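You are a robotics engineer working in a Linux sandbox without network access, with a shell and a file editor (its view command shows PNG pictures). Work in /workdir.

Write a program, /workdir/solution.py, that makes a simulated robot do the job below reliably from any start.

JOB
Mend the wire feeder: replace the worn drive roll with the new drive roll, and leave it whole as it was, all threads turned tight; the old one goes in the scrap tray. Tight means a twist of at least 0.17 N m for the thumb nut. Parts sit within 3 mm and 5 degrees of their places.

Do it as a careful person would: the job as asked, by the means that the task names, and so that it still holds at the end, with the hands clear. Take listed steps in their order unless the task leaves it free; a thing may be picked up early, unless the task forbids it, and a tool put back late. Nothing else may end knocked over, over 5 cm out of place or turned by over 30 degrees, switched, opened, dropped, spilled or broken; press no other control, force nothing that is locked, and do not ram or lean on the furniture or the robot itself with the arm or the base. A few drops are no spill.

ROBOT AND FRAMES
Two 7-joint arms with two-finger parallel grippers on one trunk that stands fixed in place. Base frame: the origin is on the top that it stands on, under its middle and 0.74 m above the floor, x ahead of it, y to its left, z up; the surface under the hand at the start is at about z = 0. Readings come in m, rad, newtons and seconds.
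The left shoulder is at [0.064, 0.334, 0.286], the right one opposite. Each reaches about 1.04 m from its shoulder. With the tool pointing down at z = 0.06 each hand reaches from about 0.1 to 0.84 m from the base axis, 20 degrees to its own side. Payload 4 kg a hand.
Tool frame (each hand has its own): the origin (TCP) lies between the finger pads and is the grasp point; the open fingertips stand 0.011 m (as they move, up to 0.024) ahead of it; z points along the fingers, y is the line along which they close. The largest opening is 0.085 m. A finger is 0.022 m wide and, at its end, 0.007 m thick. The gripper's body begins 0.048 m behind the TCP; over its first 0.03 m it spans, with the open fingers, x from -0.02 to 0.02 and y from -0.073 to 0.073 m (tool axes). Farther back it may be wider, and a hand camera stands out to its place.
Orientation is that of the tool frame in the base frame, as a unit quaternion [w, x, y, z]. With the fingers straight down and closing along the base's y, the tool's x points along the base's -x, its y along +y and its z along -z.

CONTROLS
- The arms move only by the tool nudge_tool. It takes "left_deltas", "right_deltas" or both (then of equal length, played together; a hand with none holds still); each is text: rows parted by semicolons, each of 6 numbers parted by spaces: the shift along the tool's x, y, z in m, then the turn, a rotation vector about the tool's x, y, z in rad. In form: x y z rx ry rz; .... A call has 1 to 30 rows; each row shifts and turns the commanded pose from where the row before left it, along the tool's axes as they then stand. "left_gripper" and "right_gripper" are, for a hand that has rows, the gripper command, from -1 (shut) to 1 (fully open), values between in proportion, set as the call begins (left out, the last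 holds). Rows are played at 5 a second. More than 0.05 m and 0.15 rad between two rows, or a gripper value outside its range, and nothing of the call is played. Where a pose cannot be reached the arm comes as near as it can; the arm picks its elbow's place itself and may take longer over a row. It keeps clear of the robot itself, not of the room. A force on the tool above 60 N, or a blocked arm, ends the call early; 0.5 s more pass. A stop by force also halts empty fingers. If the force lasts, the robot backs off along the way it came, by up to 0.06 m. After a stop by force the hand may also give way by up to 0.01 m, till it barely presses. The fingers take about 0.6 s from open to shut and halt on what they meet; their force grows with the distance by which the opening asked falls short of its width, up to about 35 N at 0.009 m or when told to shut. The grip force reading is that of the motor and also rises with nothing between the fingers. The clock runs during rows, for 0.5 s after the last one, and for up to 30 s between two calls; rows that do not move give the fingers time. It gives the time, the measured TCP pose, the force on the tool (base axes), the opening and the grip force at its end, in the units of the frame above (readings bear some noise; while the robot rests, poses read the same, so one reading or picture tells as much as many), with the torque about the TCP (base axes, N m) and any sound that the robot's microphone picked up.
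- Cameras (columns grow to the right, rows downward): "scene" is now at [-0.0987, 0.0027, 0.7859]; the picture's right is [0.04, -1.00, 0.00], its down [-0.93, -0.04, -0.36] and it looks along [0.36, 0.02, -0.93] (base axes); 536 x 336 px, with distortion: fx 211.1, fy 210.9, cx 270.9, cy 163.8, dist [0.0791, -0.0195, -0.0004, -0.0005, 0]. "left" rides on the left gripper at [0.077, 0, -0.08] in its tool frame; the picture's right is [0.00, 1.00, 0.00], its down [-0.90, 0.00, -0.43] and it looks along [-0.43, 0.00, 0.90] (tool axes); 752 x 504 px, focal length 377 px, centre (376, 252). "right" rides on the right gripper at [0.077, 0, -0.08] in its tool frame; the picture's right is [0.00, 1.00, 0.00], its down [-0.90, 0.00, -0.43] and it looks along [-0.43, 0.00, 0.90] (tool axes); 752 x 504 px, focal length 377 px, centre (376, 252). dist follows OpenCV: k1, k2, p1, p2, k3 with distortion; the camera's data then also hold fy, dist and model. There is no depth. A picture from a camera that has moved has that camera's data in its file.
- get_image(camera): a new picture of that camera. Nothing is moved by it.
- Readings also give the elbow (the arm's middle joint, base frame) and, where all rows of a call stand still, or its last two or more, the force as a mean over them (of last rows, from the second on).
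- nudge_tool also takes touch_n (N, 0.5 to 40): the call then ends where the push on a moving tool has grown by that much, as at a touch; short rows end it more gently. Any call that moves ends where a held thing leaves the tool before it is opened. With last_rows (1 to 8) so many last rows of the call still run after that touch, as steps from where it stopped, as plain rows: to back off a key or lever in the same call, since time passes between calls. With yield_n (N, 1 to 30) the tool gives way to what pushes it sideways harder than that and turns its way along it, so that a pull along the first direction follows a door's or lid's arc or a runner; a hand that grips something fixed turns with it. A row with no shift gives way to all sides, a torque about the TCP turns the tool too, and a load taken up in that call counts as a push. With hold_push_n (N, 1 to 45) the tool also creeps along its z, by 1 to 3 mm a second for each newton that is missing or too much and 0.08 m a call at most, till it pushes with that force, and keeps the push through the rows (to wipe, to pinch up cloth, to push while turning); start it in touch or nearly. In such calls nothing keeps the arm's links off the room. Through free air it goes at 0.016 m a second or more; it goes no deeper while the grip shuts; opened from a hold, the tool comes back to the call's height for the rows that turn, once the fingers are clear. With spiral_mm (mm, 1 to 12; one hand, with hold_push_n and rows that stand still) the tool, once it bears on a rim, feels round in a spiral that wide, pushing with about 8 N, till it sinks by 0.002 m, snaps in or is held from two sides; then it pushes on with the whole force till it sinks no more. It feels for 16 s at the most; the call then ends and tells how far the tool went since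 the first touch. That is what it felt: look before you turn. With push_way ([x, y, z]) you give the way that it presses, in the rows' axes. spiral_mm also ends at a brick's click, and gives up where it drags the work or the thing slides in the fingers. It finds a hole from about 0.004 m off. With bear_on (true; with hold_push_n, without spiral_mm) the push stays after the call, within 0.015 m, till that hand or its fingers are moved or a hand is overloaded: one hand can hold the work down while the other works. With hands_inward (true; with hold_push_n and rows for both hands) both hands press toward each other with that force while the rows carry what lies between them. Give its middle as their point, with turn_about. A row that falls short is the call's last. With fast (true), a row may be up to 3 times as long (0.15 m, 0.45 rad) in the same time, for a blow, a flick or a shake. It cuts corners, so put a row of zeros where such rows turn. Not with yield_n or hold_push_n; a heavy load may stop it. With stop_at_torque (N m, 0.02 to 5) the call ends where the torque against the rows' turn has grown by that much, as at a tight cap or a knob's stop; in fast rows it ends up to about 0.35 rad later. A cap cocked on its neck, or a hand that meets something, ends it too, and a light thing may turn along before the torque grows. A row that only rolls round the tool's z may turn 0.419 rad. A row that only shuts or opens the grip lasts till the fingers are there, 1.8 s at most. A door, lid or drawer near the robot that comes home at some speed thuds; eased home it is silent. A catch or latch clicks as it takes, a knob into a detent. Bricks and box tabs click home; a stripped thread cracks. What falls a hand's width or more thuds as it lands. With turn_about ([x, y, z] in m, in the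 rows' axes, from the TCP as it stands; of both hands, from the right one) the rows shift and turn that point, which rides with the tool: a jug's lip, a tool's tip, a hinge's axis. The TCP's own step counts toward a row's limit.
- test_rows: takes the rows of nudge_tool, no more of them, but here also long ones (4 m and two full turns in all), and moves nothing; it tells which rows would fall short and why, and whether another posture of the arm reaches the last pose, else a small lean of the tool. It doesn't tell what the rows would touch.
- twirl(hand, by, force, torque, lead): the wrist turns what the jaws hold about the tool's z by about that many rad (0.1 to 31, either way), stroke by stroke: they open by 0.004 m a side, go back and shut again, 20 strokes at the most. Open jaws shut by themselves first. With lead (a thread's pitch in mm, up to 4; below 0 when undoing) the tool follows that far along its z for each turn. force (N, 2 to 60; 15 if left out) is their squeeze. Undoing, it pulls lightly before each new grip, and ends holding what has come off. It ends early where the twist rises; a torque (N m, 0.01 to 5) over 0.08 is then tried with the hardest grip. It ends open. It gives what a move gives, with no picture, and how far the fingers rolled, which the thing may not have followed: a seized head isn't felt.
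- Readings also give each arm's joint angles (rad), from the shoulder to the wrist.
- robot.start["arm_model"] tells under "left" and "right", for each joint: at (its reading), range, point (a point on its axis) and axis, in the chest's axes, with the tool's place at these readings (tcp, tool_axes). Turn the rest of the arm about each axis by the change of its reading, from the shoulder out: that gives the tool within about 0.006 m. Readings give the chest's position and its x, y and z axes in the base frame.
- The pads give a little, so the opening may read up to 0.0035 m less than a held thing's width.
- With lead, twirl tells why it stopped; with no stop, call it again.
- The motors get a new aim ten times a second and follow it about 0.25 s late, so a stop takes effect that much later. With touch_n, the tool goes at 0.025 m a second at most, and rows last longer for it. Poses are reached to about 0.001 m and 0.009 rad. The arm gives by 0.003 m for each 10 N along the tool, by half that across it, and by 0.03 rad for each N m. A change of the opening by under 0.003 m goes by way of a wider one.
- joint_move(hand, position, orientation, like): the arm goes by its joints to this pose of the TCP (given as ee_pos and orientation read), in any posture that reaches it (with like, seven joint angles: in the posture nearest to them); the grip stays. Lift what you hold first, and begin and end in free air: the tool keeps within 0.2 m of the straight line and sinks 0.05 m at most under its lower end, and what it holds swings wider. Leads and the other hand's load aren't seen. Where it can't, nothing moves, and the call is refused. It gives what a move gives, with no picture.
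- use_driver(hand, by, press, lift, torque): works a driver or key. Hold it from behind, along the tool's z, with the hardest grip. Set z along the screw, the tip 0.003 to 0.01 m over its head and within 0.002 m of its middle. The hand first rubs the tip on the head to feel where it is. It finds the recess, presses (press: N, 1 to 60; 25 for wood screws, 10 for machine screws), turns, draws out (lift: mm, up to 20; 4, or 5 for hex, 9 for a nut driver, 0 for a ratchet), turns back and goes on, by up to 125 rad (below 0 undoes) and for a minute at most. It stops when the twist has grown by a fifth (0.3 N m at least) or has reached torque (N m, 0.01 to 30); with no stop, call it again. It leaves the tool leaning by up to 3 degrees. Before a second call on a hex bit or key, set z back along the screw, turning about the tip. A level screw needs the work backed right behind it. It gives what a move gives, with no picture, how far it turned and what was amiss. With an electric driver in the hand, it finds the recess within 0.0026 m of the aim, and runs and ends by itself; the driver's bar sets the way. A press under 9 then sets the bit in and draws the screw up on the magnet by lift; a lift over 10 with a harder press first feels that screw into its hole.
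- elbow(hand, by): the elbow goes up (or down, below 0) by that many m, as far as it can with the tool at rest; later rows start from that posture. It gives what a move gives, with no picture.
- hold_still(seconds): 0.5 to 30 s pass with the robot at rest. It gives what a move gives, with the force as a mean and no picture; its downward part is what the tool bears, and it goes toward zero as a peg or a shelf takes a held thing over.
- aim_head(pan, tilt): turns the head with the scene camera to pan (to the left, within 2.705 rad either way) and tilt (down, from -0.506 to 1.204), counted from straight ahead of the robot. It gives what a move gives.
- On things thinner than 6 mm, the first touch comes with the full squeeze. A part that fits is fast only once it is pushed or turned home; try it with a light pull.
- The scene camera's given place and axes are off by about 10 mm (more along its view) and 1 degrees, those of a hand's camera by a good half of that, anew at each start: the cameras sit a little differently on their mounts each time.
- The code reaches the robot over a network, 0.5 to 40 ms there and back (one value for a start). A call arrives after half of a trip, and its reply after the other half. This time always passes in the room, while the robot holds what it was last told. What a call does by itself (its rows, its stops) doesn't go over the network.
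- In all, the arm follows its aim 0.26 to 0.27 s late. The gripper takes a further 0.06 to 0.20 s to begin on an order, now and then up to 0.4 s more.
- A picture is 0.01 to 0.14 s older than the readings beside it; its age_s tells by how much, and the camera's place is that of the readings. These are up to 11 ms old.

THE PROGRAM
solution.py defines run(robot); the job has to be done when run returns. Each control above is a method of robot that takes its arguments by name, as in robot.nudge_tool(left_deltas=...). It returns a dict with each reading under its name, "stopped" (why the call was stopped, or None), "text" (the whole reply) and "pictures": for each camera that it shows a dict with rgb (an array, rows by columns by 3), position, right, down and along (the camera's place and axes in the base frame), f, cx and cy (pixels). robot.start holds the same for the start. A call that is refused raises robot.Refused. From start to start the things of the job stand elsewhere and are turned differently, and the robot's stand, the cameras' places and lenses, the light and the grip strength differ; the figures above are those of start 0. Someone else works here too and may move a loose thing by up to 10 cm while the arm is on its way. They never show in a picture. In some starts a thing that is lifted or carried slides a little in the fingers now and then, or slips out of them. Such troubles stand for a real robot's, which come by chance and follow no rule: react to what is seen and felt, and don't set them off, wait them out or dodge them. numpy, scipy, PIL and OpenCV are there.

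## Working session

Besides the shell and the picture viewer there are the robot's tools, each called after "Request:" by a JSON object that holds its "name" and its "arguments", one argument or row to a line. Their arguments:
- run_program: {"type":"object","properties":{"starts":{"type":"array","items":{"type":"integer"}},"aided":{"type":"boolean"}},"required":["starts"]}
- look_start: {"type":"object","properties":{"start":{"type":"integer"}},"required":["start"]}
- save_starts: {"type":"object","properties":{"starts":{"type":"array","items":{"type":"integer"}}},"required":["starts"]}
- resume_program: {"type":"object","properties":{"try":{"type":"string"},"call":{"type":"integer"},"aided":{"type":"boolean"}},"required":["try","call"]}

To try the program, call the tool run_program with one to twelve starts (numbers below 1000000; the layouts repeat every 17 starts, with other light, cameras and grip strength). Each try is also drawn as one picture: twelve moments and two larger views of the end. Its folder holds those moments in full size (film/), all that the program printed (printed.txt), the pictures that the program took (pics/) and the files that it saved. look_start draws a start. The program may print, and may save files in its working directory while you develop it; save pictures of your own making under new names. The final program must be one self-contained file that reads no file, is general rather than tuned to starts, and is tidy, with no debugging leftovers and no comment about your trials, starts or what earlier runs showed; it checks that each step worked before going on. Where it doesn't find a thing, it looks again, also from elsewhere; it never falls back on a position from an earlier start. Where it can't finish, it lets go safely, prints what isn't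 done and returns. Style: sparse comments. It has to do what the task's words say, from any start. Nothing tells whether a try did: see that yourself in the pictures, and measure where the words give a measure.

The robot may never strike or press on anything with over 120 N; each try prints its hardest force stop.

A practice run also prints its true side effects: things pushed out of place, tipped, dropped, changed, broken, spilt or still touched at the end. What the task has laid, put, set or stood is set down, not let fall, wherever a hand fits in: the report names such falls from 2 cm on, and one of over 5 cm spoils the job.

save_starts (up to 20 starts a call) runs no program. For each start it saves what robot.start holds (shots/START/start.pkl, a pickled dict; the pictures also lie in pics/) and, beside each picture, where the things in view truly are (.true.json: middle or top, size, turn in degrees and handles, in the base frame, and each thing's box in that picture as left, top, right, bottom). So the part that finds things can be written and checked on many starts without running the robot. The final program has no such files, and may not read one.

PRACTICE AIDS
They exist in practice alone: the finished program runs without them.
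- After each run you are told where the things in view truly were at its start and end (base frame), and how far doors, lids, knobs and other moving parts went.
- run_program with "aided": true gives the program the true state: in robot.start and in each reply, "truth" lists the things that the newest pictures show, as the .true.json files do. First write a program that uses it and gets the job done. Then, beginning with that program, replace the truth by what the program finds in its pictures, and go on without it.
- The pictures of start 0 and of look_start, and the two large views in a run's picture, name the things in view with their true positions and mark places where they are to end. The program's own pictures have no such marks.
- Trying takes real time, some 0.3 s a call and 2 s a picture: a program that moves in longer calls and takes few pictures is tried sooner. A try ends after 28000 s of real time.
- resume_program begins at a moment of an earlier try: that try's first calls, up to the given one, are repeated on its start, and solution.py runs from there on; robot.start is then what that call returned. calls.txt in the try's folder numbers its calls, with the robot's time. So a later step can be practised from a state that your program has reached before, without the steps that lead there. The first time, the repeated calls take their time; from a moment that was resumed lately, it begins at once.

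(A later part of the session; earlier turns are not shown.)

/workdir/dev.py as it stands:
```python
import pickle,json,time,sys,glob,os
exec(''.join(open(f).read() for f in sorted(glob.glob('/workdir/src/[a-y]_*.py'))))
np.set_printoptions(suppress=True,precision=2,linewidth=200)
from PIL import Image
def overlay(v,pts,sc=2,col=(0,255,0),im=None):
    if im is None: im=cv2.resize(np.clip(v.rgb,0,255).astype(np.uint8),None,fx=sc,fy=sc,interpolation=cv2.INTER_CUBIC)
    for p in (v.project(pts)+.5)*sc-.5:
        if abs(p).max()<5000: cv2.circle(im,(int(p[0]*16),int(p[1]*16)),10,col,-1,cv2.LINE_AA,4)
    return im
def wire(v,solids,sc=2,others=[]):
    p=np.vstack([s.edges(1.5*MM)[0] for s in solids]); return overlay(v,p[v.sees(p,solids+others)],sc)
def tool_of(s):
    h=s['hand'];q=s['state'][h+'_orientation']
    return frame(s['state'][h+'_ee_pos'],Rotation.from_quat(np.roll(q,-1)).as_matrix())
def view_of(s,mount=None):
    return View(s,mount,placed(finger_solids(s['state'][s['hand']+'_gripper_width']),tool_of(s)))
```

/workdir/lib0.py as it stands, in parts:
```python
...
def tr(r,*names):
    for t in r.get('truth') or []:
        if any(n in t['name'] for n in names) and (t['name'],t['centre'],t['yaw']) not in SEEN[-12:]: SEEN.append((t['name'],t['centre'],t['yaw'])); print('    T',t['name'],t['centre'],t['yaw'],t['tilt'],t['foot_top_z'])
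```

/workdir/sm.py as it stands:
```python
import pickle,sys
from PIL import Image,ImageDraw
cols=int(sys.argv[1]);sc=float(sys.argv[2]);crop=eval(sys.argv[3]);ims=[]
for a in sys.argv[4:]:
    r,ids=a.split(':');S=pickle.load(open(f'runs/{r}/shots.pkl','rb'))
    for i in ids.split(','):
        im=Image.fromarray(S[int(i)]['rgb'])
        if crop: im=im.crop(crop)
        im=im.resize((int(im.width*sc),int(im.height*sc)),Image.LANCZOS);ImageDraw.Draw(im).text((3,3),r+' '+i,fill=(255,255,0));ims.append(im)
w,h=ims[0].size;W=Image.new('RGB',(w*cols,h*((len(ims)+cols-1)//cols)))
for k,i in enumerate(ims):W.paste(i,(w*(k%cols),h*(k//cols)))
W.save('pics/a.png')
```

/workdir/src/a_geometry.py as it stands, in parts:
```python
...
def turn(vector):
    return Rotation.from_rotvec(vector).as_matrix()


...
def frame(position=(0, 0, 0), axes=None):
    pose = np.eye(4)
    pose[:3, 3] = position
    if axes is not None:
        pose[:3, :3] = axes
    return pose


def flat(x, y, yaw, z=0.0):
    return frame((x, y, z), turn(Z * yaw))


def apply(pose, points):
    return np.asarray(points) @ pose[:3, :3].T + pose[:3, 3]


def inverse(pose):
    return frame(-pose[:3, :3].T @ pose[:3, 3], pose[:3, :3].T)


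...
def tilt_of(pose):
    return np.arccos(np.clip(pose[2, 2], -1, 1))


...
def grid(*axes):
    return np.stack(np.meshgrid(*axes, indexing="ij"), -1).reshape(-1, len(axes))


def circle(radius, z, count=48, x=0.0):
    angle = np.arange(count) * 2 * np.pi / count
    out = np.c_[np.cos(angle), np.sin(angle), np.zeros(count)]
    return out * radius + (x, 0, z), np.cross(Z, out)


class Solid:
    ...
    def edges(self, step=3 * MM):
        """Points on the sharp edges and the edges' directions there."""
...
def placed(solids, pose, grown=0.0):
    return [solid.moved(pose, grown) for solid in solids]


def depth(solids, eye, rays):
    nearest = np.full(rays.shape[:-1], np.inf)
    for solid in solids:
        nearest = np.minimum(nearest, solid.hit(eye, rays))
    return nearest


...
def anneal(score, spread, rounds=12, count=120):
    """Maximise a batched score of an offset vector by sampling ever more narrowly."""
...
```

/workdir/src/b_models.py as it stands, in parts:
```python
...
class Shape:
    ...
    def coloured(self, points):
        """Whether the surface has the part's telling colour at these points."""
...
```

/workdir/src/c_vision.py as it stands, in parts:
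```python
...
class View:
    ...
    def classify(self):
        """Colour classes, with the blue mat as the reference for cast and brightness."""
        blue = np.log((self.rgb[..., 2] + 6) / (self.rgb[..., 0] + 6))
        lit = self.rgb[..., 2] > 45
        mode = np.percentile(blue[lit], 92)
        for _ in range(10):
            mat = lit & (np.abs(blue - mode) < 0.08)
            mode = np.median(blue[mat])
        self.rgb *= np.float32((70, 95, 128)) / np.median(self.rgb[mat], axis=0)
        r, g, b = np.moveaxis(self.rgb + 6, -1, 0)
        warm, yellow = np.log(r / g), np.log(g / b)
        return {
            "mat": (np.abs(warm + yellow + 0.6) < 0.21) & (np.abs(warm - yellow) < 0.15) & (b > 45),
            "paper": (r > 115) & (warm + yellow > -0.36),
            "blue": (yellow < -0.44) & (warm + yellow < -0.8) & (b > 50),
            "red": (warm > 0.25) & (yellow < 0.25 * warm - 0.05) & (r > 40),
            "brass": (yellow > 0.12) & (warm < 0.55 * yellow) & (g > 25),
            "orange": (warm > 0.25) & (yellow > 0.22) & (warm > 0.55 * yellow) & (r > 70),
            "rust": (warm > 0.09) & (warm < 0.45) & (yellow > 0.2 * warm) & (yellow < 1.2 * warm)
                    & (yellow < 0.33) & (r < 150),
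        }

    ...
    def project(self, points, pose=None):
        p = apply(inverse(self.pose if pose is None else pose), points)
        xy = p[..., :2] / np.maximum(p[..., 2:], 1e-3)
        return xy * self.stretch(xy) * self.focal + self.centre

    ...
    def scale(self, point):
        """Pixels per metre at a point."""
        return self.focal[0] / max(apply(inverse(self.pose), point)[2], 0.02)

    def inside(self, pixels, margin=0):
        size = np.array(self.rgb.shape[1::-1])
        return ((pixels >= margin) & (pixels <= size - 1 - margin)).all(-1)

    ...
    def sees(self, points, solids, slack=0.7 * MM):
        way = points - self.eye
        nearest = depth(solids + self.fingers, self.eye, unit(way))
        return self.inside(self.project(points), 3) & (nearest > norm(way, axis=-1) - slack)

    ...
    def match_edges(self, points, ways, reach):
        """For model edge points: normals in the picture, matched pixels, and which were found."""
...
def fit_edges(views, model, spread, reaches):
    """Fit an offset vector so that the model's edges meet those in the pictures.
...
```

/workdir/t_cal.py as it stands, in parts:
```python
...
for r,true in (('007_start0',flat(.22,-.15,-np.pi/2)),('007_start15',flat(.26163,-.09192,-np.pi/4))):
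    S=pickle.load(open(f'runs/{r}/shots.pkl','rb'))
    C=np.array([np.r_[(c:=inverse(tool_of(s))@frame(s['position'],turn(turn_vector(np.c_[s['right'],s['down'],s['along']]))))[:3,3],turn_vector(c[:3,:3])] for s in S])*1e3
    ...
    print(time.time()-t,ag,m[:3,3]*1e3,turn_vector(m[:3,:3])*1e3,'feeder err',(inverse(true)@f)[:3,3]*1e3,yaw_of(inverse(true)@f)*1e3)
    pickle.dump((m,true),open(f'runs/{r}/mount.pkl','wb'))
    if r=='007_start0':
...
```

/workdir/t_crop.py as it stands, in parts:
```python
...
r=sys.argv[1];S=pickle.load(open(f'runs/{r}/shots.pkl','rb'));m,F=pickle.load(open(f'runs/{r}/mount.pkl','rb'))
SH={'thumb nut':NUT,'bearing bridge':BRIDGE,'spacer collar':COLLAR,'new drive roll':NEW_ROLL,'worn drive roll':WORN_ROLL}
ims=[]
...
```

View /workdir/pics/b.png

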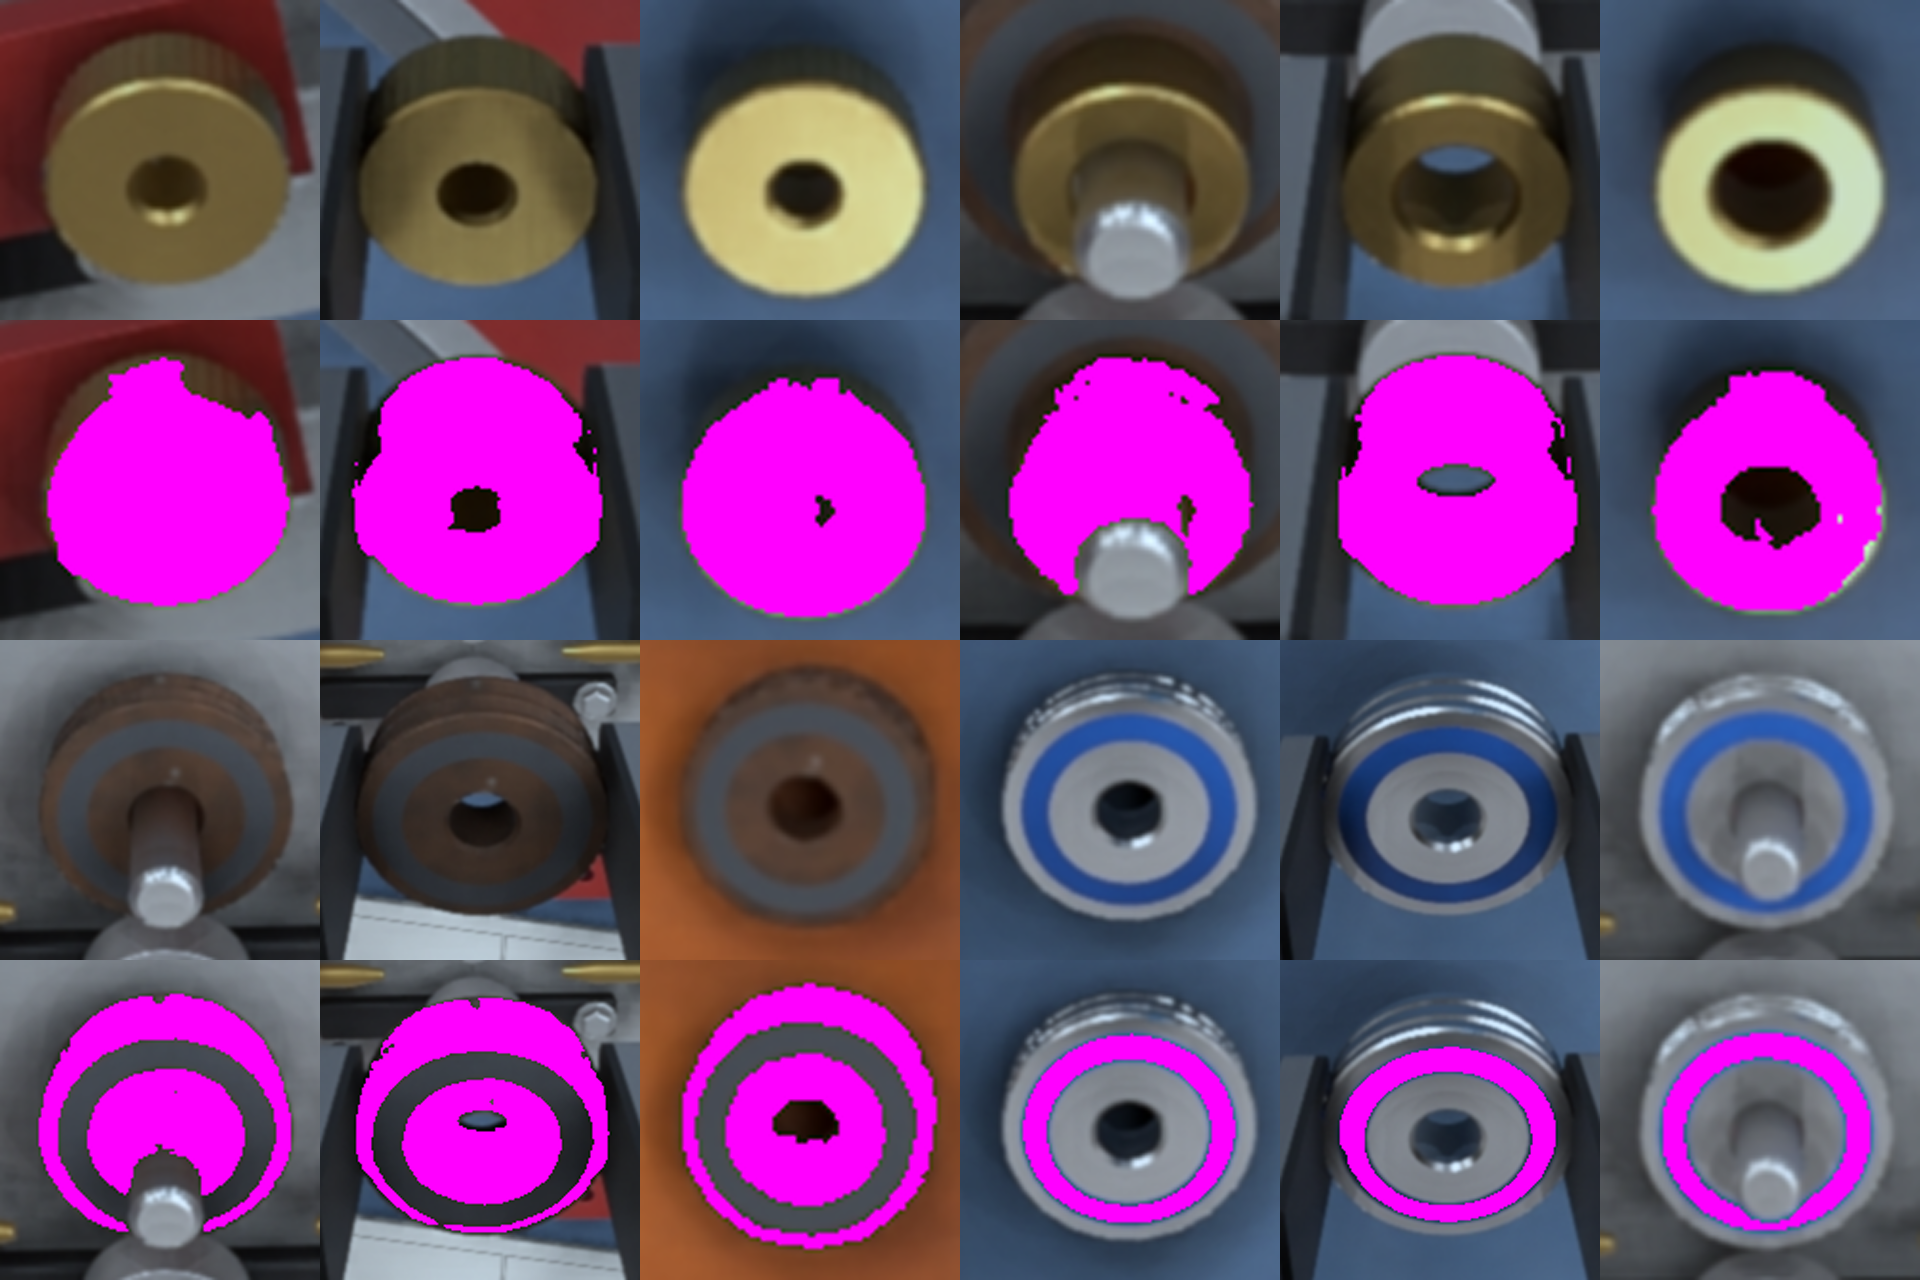

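View /workdir/pics/a.png

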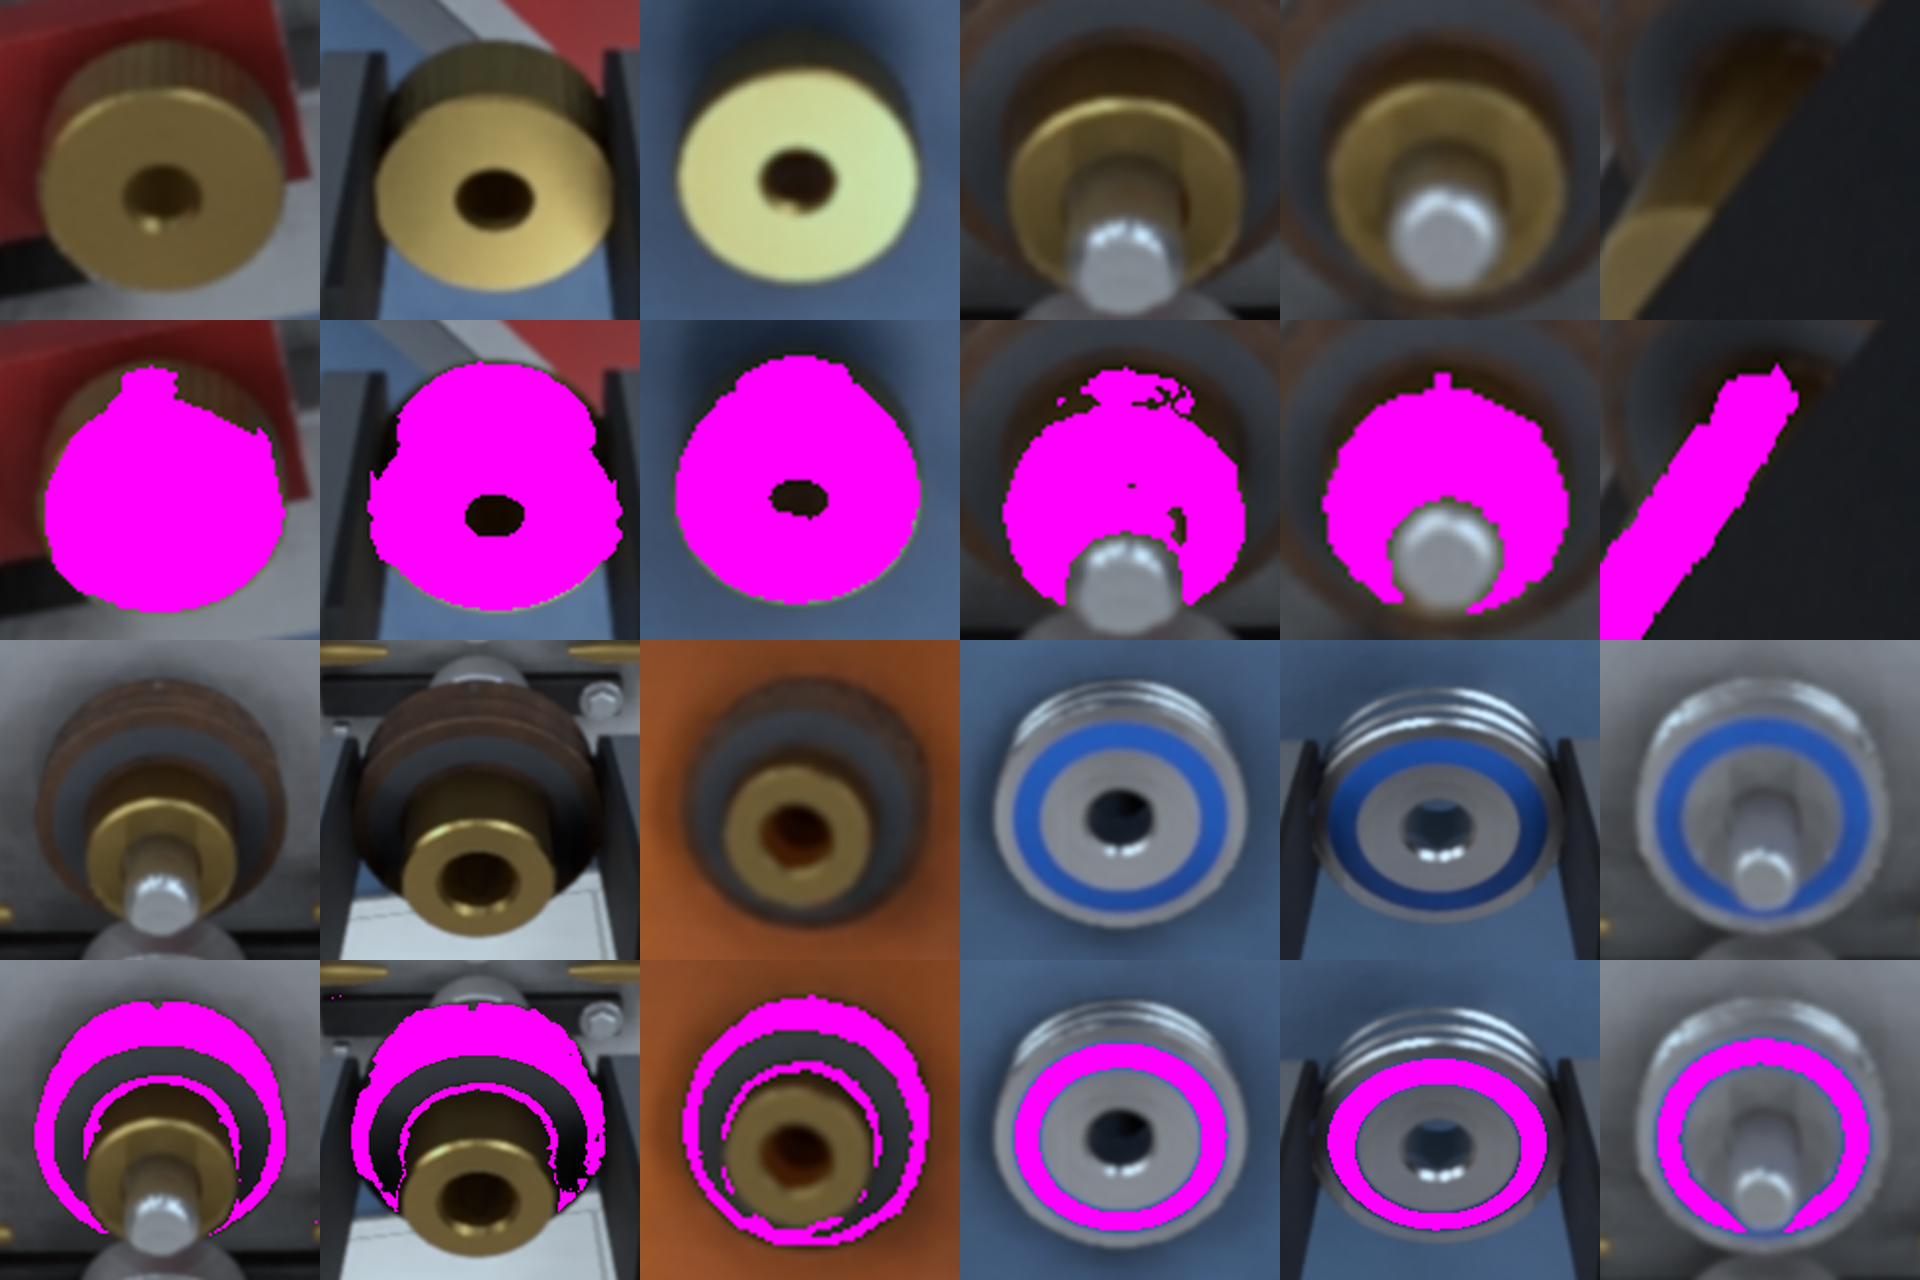

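```bash
cd /workdir && cat >> src/c_vision.py <<'EOF'
def shifted(pose, offsets, axes):
    """The pose after each of many shifts and turns about its origin, given in these axes."""
    poses = np.tile(pose, (len(offsets), 1, 1))
    poses[:, :3, 3] += offsets[:, :3] @ axes.T
    poses[:, :3, :3] = turn(offsets[:, 3:] @ axes.T) @ pose[:3, :3]
    return poses


def overlap(shape, views, point, others):
    """A batched score of poses near a point: how well the part covers the pixels of its colour."""
    twins = placed([solid for solid in others if solid.colour == shape.colour], np.eye(4), MM)
    samples = []
    for view in views:
        half = (shape.radius + 12 * MM) * view.scale(point)
        span = np.linspace(-half, half, 34 if shape.is_round else 50)
        pixels = np.rint(grid(span, span) + view.project(point)).astype(int)
        pixels = pixels[view.inside(pixels)]
        rays, shown = view.rays(pixels), view.masks[shape.colour][pixels[:, 1], pixels[:, 0]]
        stray = shown & np.isinf(depth(twins, view.eye, rays))
        samples.append((view.eye, rays, depth(others + view.fingers, view.eye, rays), shown, stray))

    def score(poses):
        right, wrong = 0, 1
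        for eye, rays, limit, shown, stray in samples:
            origin, ways = (eye - poses[:, None, :3, 3]) @ poses[:, :3, :3], rays @ poses[:, :3, :3]
            reach = depth(shape.solids, origin, ways)
            covers = (reach < limit + 2 * MM) & shape.coloured(
                origin + ways * np.minimum(reach, 9)[..., None])
            right = right + (covers & stray).sum(1)
            wrong = wrong + (stray & ~covers).sum(1) + 0.6 * (covers & ~shown).sum(1)
        return right / (right + wrong)

    return score


def fit_part(shape, views, guess, spread, others, axes=np.eye(3)):
    """The part's pose near a guess, and how well colours and edges bear it out (0 to 1)."""
    score = overlap(shape, views, guess[:3, 3], others)
    offset, _ = anneal(lambda trials: score(shifted(guess, trials, axes)), spread, 9, 72)
    results = []
    for start in (guess, shifted(guess, offset[None], axes)[0]):
        def model(trial, view):
            return view.pose, shifted(start, trial[None], axes)[0], shape.edges, shape.solids, others

        offset, agreement = fit_edges(views, model, spread, (6, 4, 3, 2, 2))
        pose = shifted(start, offset[None], axes)
        results.append((pose[0], np.sqrt(agreement * score(pose)[0])))
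    return results[int(results[1][1] > results[0][1] + 0.01)]


EOF
sed -i 's/"brass": (yellow > 0.12) & (warm < 0.55 \* yellow) & (g > 25),/"brass": (yellow > np.where(g > 200, 0.05, 0.12)) \& (warm < 0.55 * yellow) \& (g > 25),/' src/c_vision.py
cat > t_fit.py <<'EOF'
from dev import *
SH={'thumb nut':NUT,'bearing bridge':BRIDGE,'spacer collar':COLLAR,'new drive roll':NEW_ROLL,'worn drive roll':WORN_ROLL}
def tp(t):
    sh=SH[t['name']];return flat(*t['centre'][:2],np.radians(t['yaw']),sum(t['foot_top_z'])/2+(sh.foot-sh.band)/2)
ims=[]
for r in sys.argv[1:]:
  S=pickle.load(open(f'runs/{r}/shots.pkl','rb'));m,F=pickle.load(open(f'runs/{r}/mount.pkl','rb'))
  for i,s in enumerate(S):
    if s['tag'].split()[0] in('whole','bare','tray','after'): continue
    v=view_of(s,m);T=tool_of(s)
    c=[t for t in s['truth'] if t['name'] in SH]
    key=[k for k in('nut','bridge','collar','worn','roll') if k in s['tag']][0].replace('roll','new')
    cc=[t for t in c if key in t['name']]
    if not cc: continue
    t=min(cc,key=lambda t:norm(t['centre'][:2]-T[:2,3]));sh=SH[t['name']];P=tp(t)
    others=placed(FEEDER,F)+[x for o in c if o is not t for x in placed(SH[o['name']].solids,tp(o))]
    t0=time.time()
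    if 'held' in s['tag'] or 'touch' in s['tag']:
        G=frame(apply(T,(0,0,.018)),P[:3,:3])
        p,q=fit_part(sh,[v],G,(.002,.001,.003,0,.1,0),others,T[:3,:3]);extra='inhand %s true %s tilt %.1f/%d'%(apply(inverse(T),p[:3,3])*1e3,apply(inverse(T),P[:3,3])*1e3,np.degrees(tilt_of(p)),t['tilt'])
    else:
        G=frame((.004,-.003,0))@P;sp=(.005,.005,0,0,0,.1*(not sh.is_round))
        p,q=fit_part(sh,[v],G,sp,others);extra=''
        if sh in(NUT,COLLAR) and 'mat' in s['tag']:
            extra='as '+' '.join('%.2f'%fit_part(o,[v],frame((*P[:2,3],z),turn(X*a)),sp,others)[1] for o,z,a in((NUT,NUT.foot,0),(NUT,NUT.band,np.pi),(COLLAR,.006,0)))
    print(i,s['tag'][:14],'%.2f'%q,(p[:3,3]-P[:3,3])*1e3,extra)
    px=v.project(p[:3,3]);h=int(min(sh.radius,.03)*v.scale(p[:3,3])*1.15)*4;x,y=(px*4).astype(int)
    e=apply(p,sh.edges[0]);im=overlay(v,e[v.sees(e,placed(sh.solids,p)+others)],4)
    if y>h and x>h: ims.append(cv2.resize(im[y-h:y+h,x-h:x+h],(250,250),interpolation=cv2.INTER_AREA))
print(time.time()-t0)
while len(ims)%8: ims.append(ims[0]*0)
Image.fromarray(np.vstack([np.hstack(ims[i:i+8]) for i in range(0,len(ims),8)])).save('pics/a.png')
EOF
python3 t_cal.py >/dev/null; python3 t_fit.py 007_start15 | grep held;  python3 t_fit.py 007_start0
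```

```text
6 held nut 0.92 [ 1.23 -2.4  -2.43] inhand [-1.45  1.12 18.02] true [ 1.01 -0.01 15.61] tilt 0.4/0
7 held nut 0.93 [-0.48  1.72 -1.84] inhand [-0.93 -0.69 17.35] true [ 0.62  0.19 15.5 ] tilt 0.3/0
11 held nut 0.53 [ 0.81 -1.24  3.76] inhand [-2.13  0.96 22.44] true [-0.88  0.18 26.2 ] tilt 33.1/6
12 held nut 0.00 [ -6.6  -39.45   8.01] inhand [ 0.06  0.01 18.09] true [-23.23 -32.47  26.29] tilt 0.1/0
16 held bridge 0.93 [ 0.58  0.54 -0.93] inhand [-1.37 -0.43 20.33] true [-1.4   0.36 19.41] tilt 0.2/1
17 held bridge 0.94 [ 0.75  0.24 -0.42] inhand [-1.16 -0.57 19.53] true [-1.52  0.13 19.1 ] tilt 0.1/1
22 held collar 0.00 [-0.23 -0.07 81.09] inhand [-0.36 -0.21 17.62] true [-0.27 -0.2  98.7 ] tilt 0.2/0
28 held worn 0.80 [ 1.6   0.73 -2.08] inhand [-2.44 -0.41 18.79] true [-0.8  0.2 16.7] tilt 1.8/1
39 held new drive 0.93 [ 2.3   1.27 -2.02] inhand [-3.11  0.   19.84] true [-0.59  0.72 17.8 ] tilt 0.8/0
40 held new drive 0.92 [ 2.35  1.82 -2.15] inhand [-3.1  -0.51 19.76] true [-0.16 -0.15 17.6 ] tilt 1.2/0
5 nut on 0.86 [-0.43  0.55  0.  ] 
6 held nut 0.92 [-1.47 -0.76 -2.03] inhand [-1.52 -0.15 17.82] true [ 0.03  0.41 15.8 ] tilt 1.1/0
7 held nut 0.96 [-0.38  1.84 -1.85] inhand [-1.54  1.02 16.95] true [ 0.3   0.64 15.1 ] tilt 1.3/0
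8 mat nut 0.95 [-0.19  0.84  0.  ] as 0.94 0.59 0.53
10 nut on 0.90 [-0.51  0.55  0.  ] 
11 held nut 0.80 [-0.65 -0.85 -1.28] inhand [-0.66 -0.48 27.38] true [ 0.4 -0.6 26.1] tilt 6.0/3
12 held nut 0.92 [-0.47  1.56 -2.4 ] inhand [-1.6   0.68 28.4 ] true [-0.04  0.21 26.  ] tilt 1.9/2
13 mat nut 0.94 [-0.97  0.07  0.  ] as 0.94 0.63 0.53
15 bridge on 0.88 [-0.67  0.41  0.  ] 
16 held bridge 0.94 [-0.47  0.74 -0.64] inhand [-0.46  0.56 21.64] true [ 0.27  0.09 21.  ] tilt 0.2/1
17 held bridge 0.95 [-0.3   0.46 -0.62] inhand [-0.56  0.37 21.62] true [-0.1   0.06 21.  ] tilt 0.2/1
18 mat bridge 0.98 [-0.32  0.07  0.  ] 
21 collar on 0.85 [-0.76  0.54  0.  ] 
22 held collar 0.96 [ 1.43  1.19 -2.64] inhand [-0.28  0.8  21.14] true [ 1.14 -0.4  18.5 ] tilt 1.9/0
23 held collar 0.90 [-0.08  1.58 -2.33] inhand [-1.15  0.51 20.63] true [ 0.43  0.42 18.3 ] tilt 1.0/0
24 mat collar 0.82 [-0.58  0.46  0.  ] as 0.51 0.51 0.81
26 worn on 0.66 [-0.41  0.65  0.  ] 
27 worn on 0.70 [0.02 0.65 0.  ] 
28 held worn 0.89 [ 1.28  0.12 -2.1 ] inhand [-2.37  0.63 18.02] true [-1.1   0.5  15.91] tilt 0.7/0
37 mat new drive  0.76 [-0.8   0.71  0.  ] 
38 mat new drive  0.72 [-0.99  1.23  0.  ] 
39 held new drive 0.90 [ 1.5   0.8  -2.97] inhand [-1.84  0.46 20.47] true [-0.33 -0.33 17.5 ] tilt 0.0/0
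40 held new drive 0.92 [ 1.95  0.81 -2.41] inhand [-1.39  0.75 20.2 ] true [ 0.56 -0.06 17.8 ] tilt 0.3/0
41 put roll 0.80 [-0.33  0.17  0.  ] 
42 mat spacer col 0.87 [-0.13  0.55  0.  ] as 0.56 0.56 0.87
43 mat spacer col 0.85 [-0.4   0.54  0.  ] as 0.51 0.52 0.83
44 held spacer co 0.90 [-0.76  1.71 -2.46] inhand [-2.68  0.57 20.47] true [-0.97 -0.17 18.  ] tilt 0.2/0
45 held spacer co 0.93 [ 1.24  0.71 -1.87] inhand [-1.95  0.65 20.37] true [-0.7  -0.04 18.5 ] tilt 2.3/0
46 put collar 0.72 [-0.41  0.67  0.  ] 
47 mat bearing br 0.97 [-0.04  0.13  0.  ] 
48 mat bearing br 0.98 [-0.2   0.23  0.  ] 
49 held bearing b 0.95 [-0.35  0.62 -0.55] inhand [-1.11  0.56 20.65] true [-0.5  0.2 20.1] tilt 0.3/0
50 held bearing b 0.92 [-0.47  0.67 -0.89] inhand [-1.17  0.58 20.79] true [-0.5  0.1 19.9] tilt 0.2/0
51 put bridge 0.88 [-0.19  0.15  0.  ] 
52 mat thumb nut 0.89 [0.09 0.55 0.  ] as 0.89 0.61 0.59
53 mat thumb nut 0.93 [0.02 0.88 0.  ] as 0.94 0.61 0.52
54 held thumb nut 0.93 [-0.44  2.05 -2.29] inhand [-2.6   0.36 17.6 ] true [-0.56 -0.1  15.3 ] tilt 1.1/1
55 held nut 0.90 [-0.91 -0.32 -2.26] inhand [-1.79 -0.26 17.46] true [-0.87  0.02 15.2 ] tilt 0.9/1
56 nut touch 0.90 [-1.39 -0.57 -1.54] inhand [-1.74 -0.11 17.24] true [-0.28  0.24 15.7 ] tilt 0.4/0
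57 put nut 0.95 [-0.09  0.44  0.  ] 
58 mat thumb nut 0.86 [-0.45 -0.08  0.  ] as 0.86 0.57 0.57
59 mat thumb nut 0.95 [-0.93  0.23  0.  ] as 0.94 0.59 0.53
60 held thumb nut 0.93 [-0.85  2.39 -2.46] inhand [-1.19  0.69 19.36] true [ 1.2  -0.14 16.9 ] tilt 0.9/0
61 held nut 0.86 [-2.49 -1.36 -3.24] inhand [-1.37 -0.4  19.74] true [ 1.44 -0.03 16.5 ] tilt 0.2/0
62 nut touch 0.89 [-1.6  -0.47 -1.51] inhand [-0.75 -0.6  18.81] true [ 0.81 -0.04 17.3 ] tilt 0.7/0
63 put nut 0.94 [-0.34  0.5   0.  ] 
0.1624157428741455
```

View /workdir/pics/a.png

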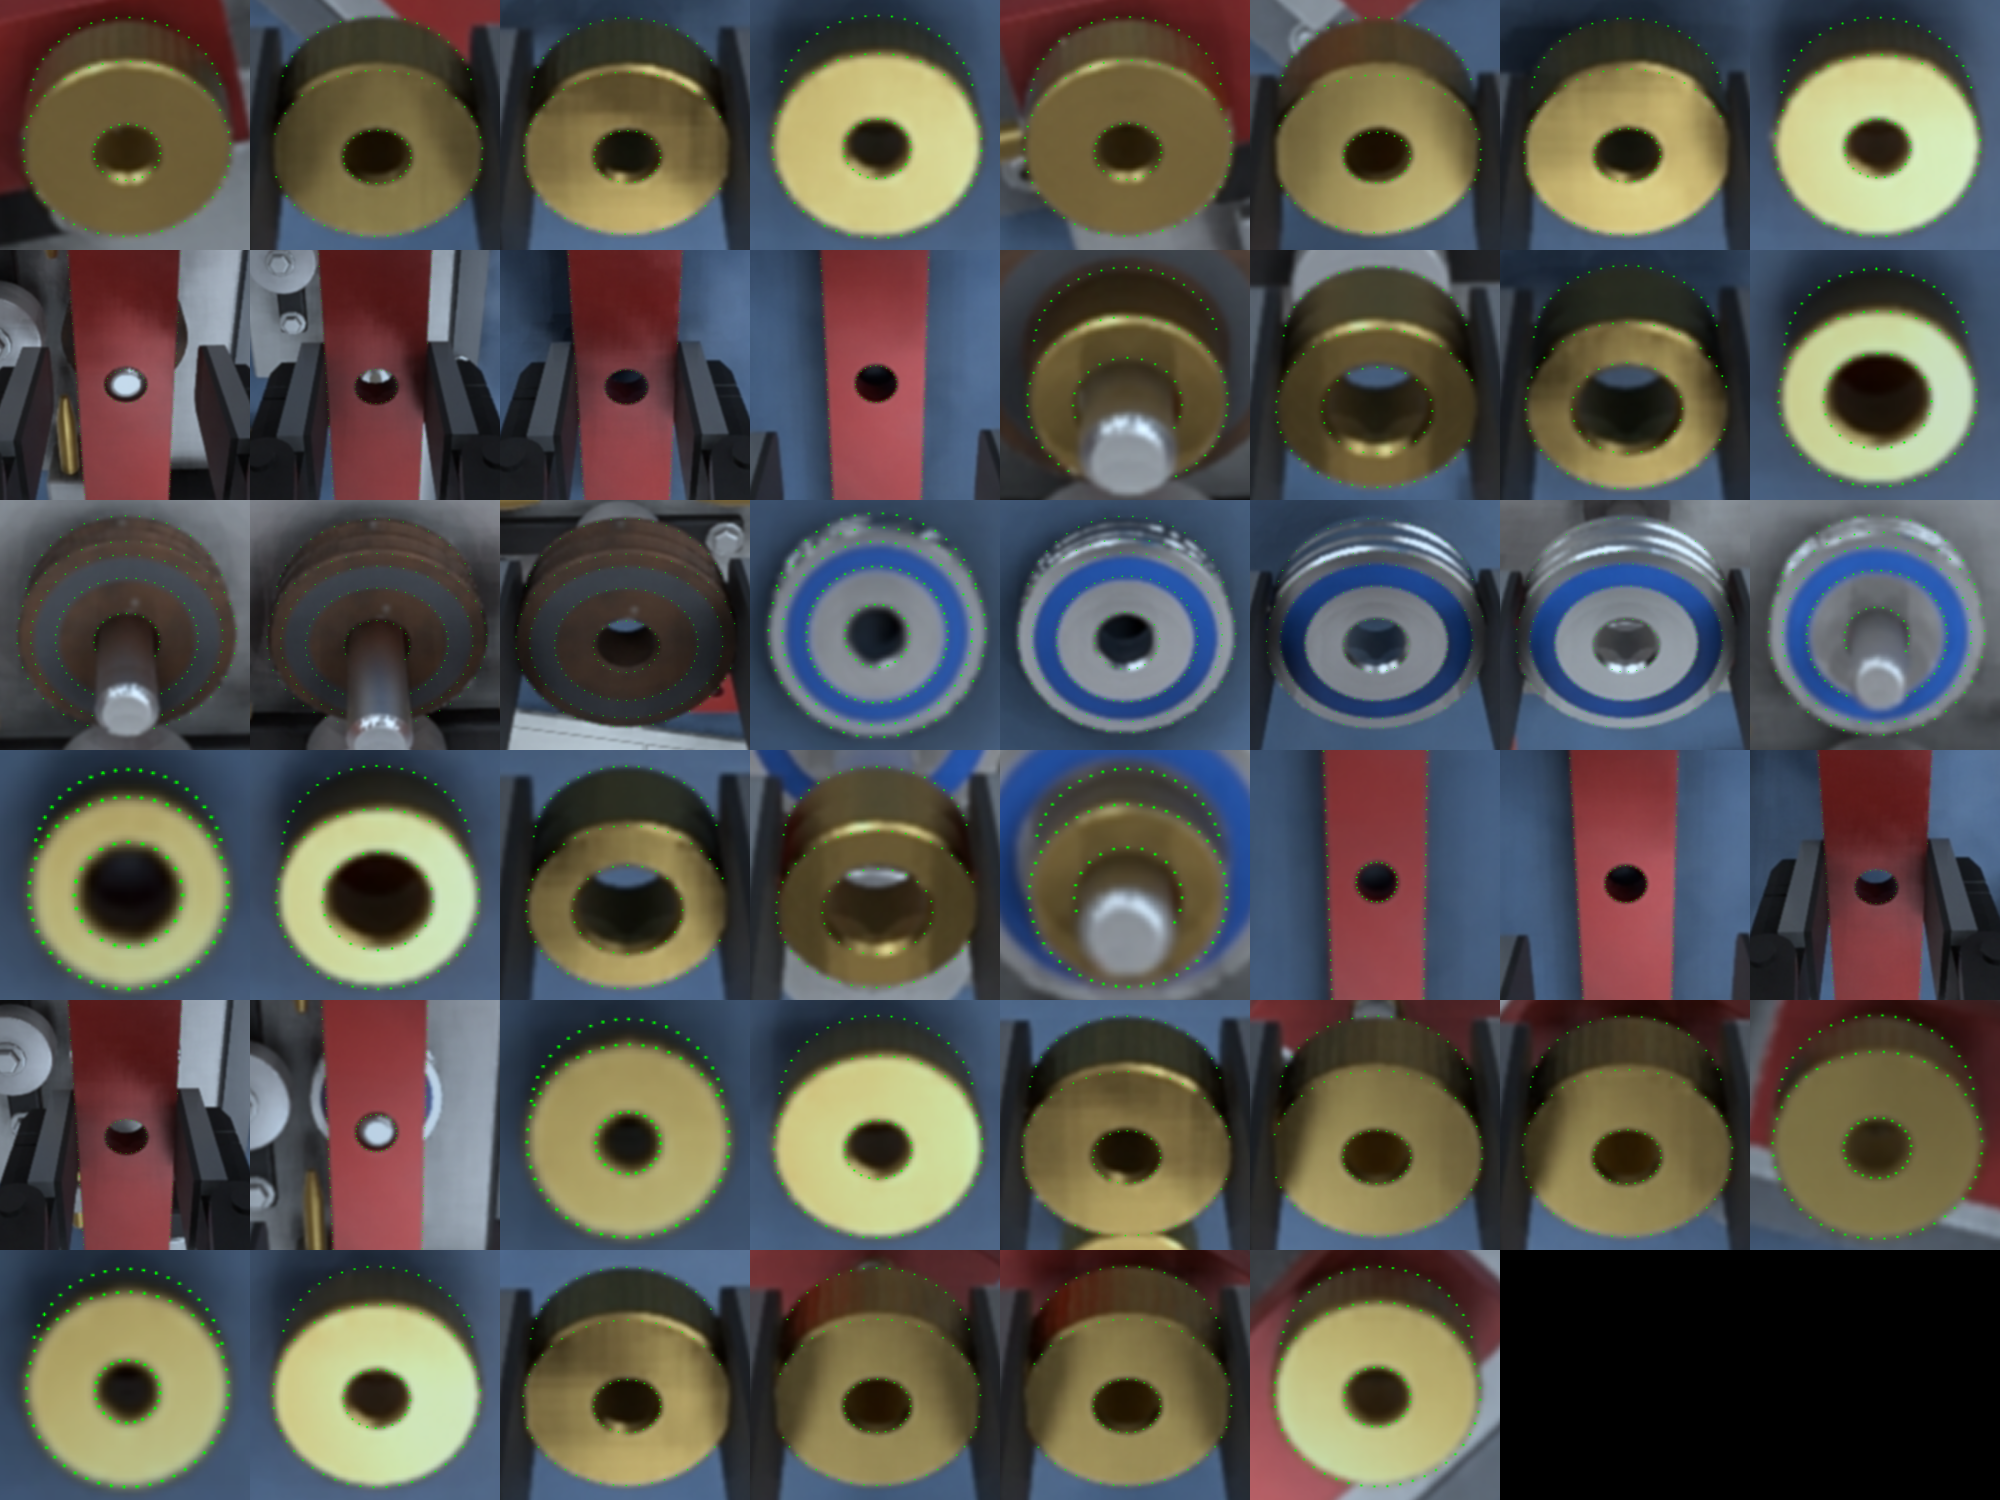

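```bash
cd /workdir && cat > t_dim.py <<'EOF'
from dev import *
SH={'thumb nut':NUT,'bearing bridge':BRIDGE,'spacer collar':COLLAR,'new drive roll':NEW_ROLL,'worn drive roll':WORN_ROLL}
def tp(t):
    sh=SH[t['name']];return flat(*t['centre'][:2],np.radians(t['yaw']),(sum(t['foot_top_z'])+t['centre'][2])/3+(sh.foot-sh.band)/2)
D={k:[] for k in SH}
for r in('007_start0','007_start15'):
  S=pickle.load(open(f'runs/{r}/shots.pkl','rb'));m,F=pickle.load(open(f'runs/{r}/mount.pkl','rb'))
  for i,s in enumerate(S):
    v=None;c=[t for t in s['truth'] if t['name'] in SH]
    for t in c:
        if t['tilt']>1 or norm(np.array(t['centre'])-s['position'])>.2: continue
        v=v or view_of(s,m)
        others=placed(FEEDER,F)+[x for o in c if o is not t for x in placed(SH[o['name']].solids,tp(o))]
        D[t['name']].append((v,tp(t),others))
for name,circ in (('thumb nut',[(12.4,5.75),(12.4,-5.75),(4,5.75)]),('spacer collar',[(11,6),(11,-6),(6,6)]),('new drive roll',[(20,6),(20,-6),(6,6),(13,6),(17.5,6)]),('worn drive roll',[(20,6),(20,-6),(6,6),(13,6),(17.5,6)])):
    sh=SH[name];d=D[name];circ=np.array(circ,float);n=len(circ);x=np.r_[circ.ravel(),np.zeros(3*len(d))]
    def pts(x,k,j): return circle(x[2*j]*MM,x[2*j+1]*MM)[0]+d[k][1][:3,3]+x[2*n+3*k:][:3]*MM
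    for reach in (6,4,3,2):
        M=[]
        for k,(v,P,o) in enumerate(d):
            for j in range(n):
                p0,w=circle(*circ[j]*MM);sn=v.sees(p0+P[:3,3],placed(sh.solids,P)+o)
                if sn.sum()<3: continue
                nr,fd,ok=v.match_edges(pts(x,k,j)[sn],w[sn],reach);M.append((k,j,np.flatnonzero(sn)[ok],nr[ok],fd[ok]))
        f=lambda x:np.concatenate([((d[k][0].project(pts(x,k,j)[i])-fd)*nr).sum(1) for k,j,i,nr,fd in M]+[np.tile(x[2*n:],10)])
        x=least_squares(f,x,loss='soft_l1',f_scale=.6,max_nfev=8).x
    print(name,len(d),x[:2*n].reshape(-1,2).round(2).tolist(),x[2*n:].reshape(-1,3).std(0))
EOF
python3 t_dim.py; python3 sm.py 4 2.5 "(280,150,480,330)" 009_start0:0,1,2,3,4,5,6,7
```

```text
thumb nut 81 [[12.34, 5.46], [12.47, -4.56], [3.99, 6.0]] [0.6  0.31 0.28]
spacer collar 35 [[10.96, 4.86], [10.96, -6.09], [5.96, 5.6]] [0.44 0.34 0.2 ]
new drive roll 19 [[19.95, 5.41], [20.14, -3.43], [5.92, 6.15], [12.56, 6.11], [16.86, 5.98]] [0.54 0.31 0.2 ]
worn drive roll 35 [[19.94, 5.34], [19.84, -5.62], [5.35, 5.03], [12.39, 6.15], [16.98, 6.1]] [0.37 0.23 0.1 ]
```

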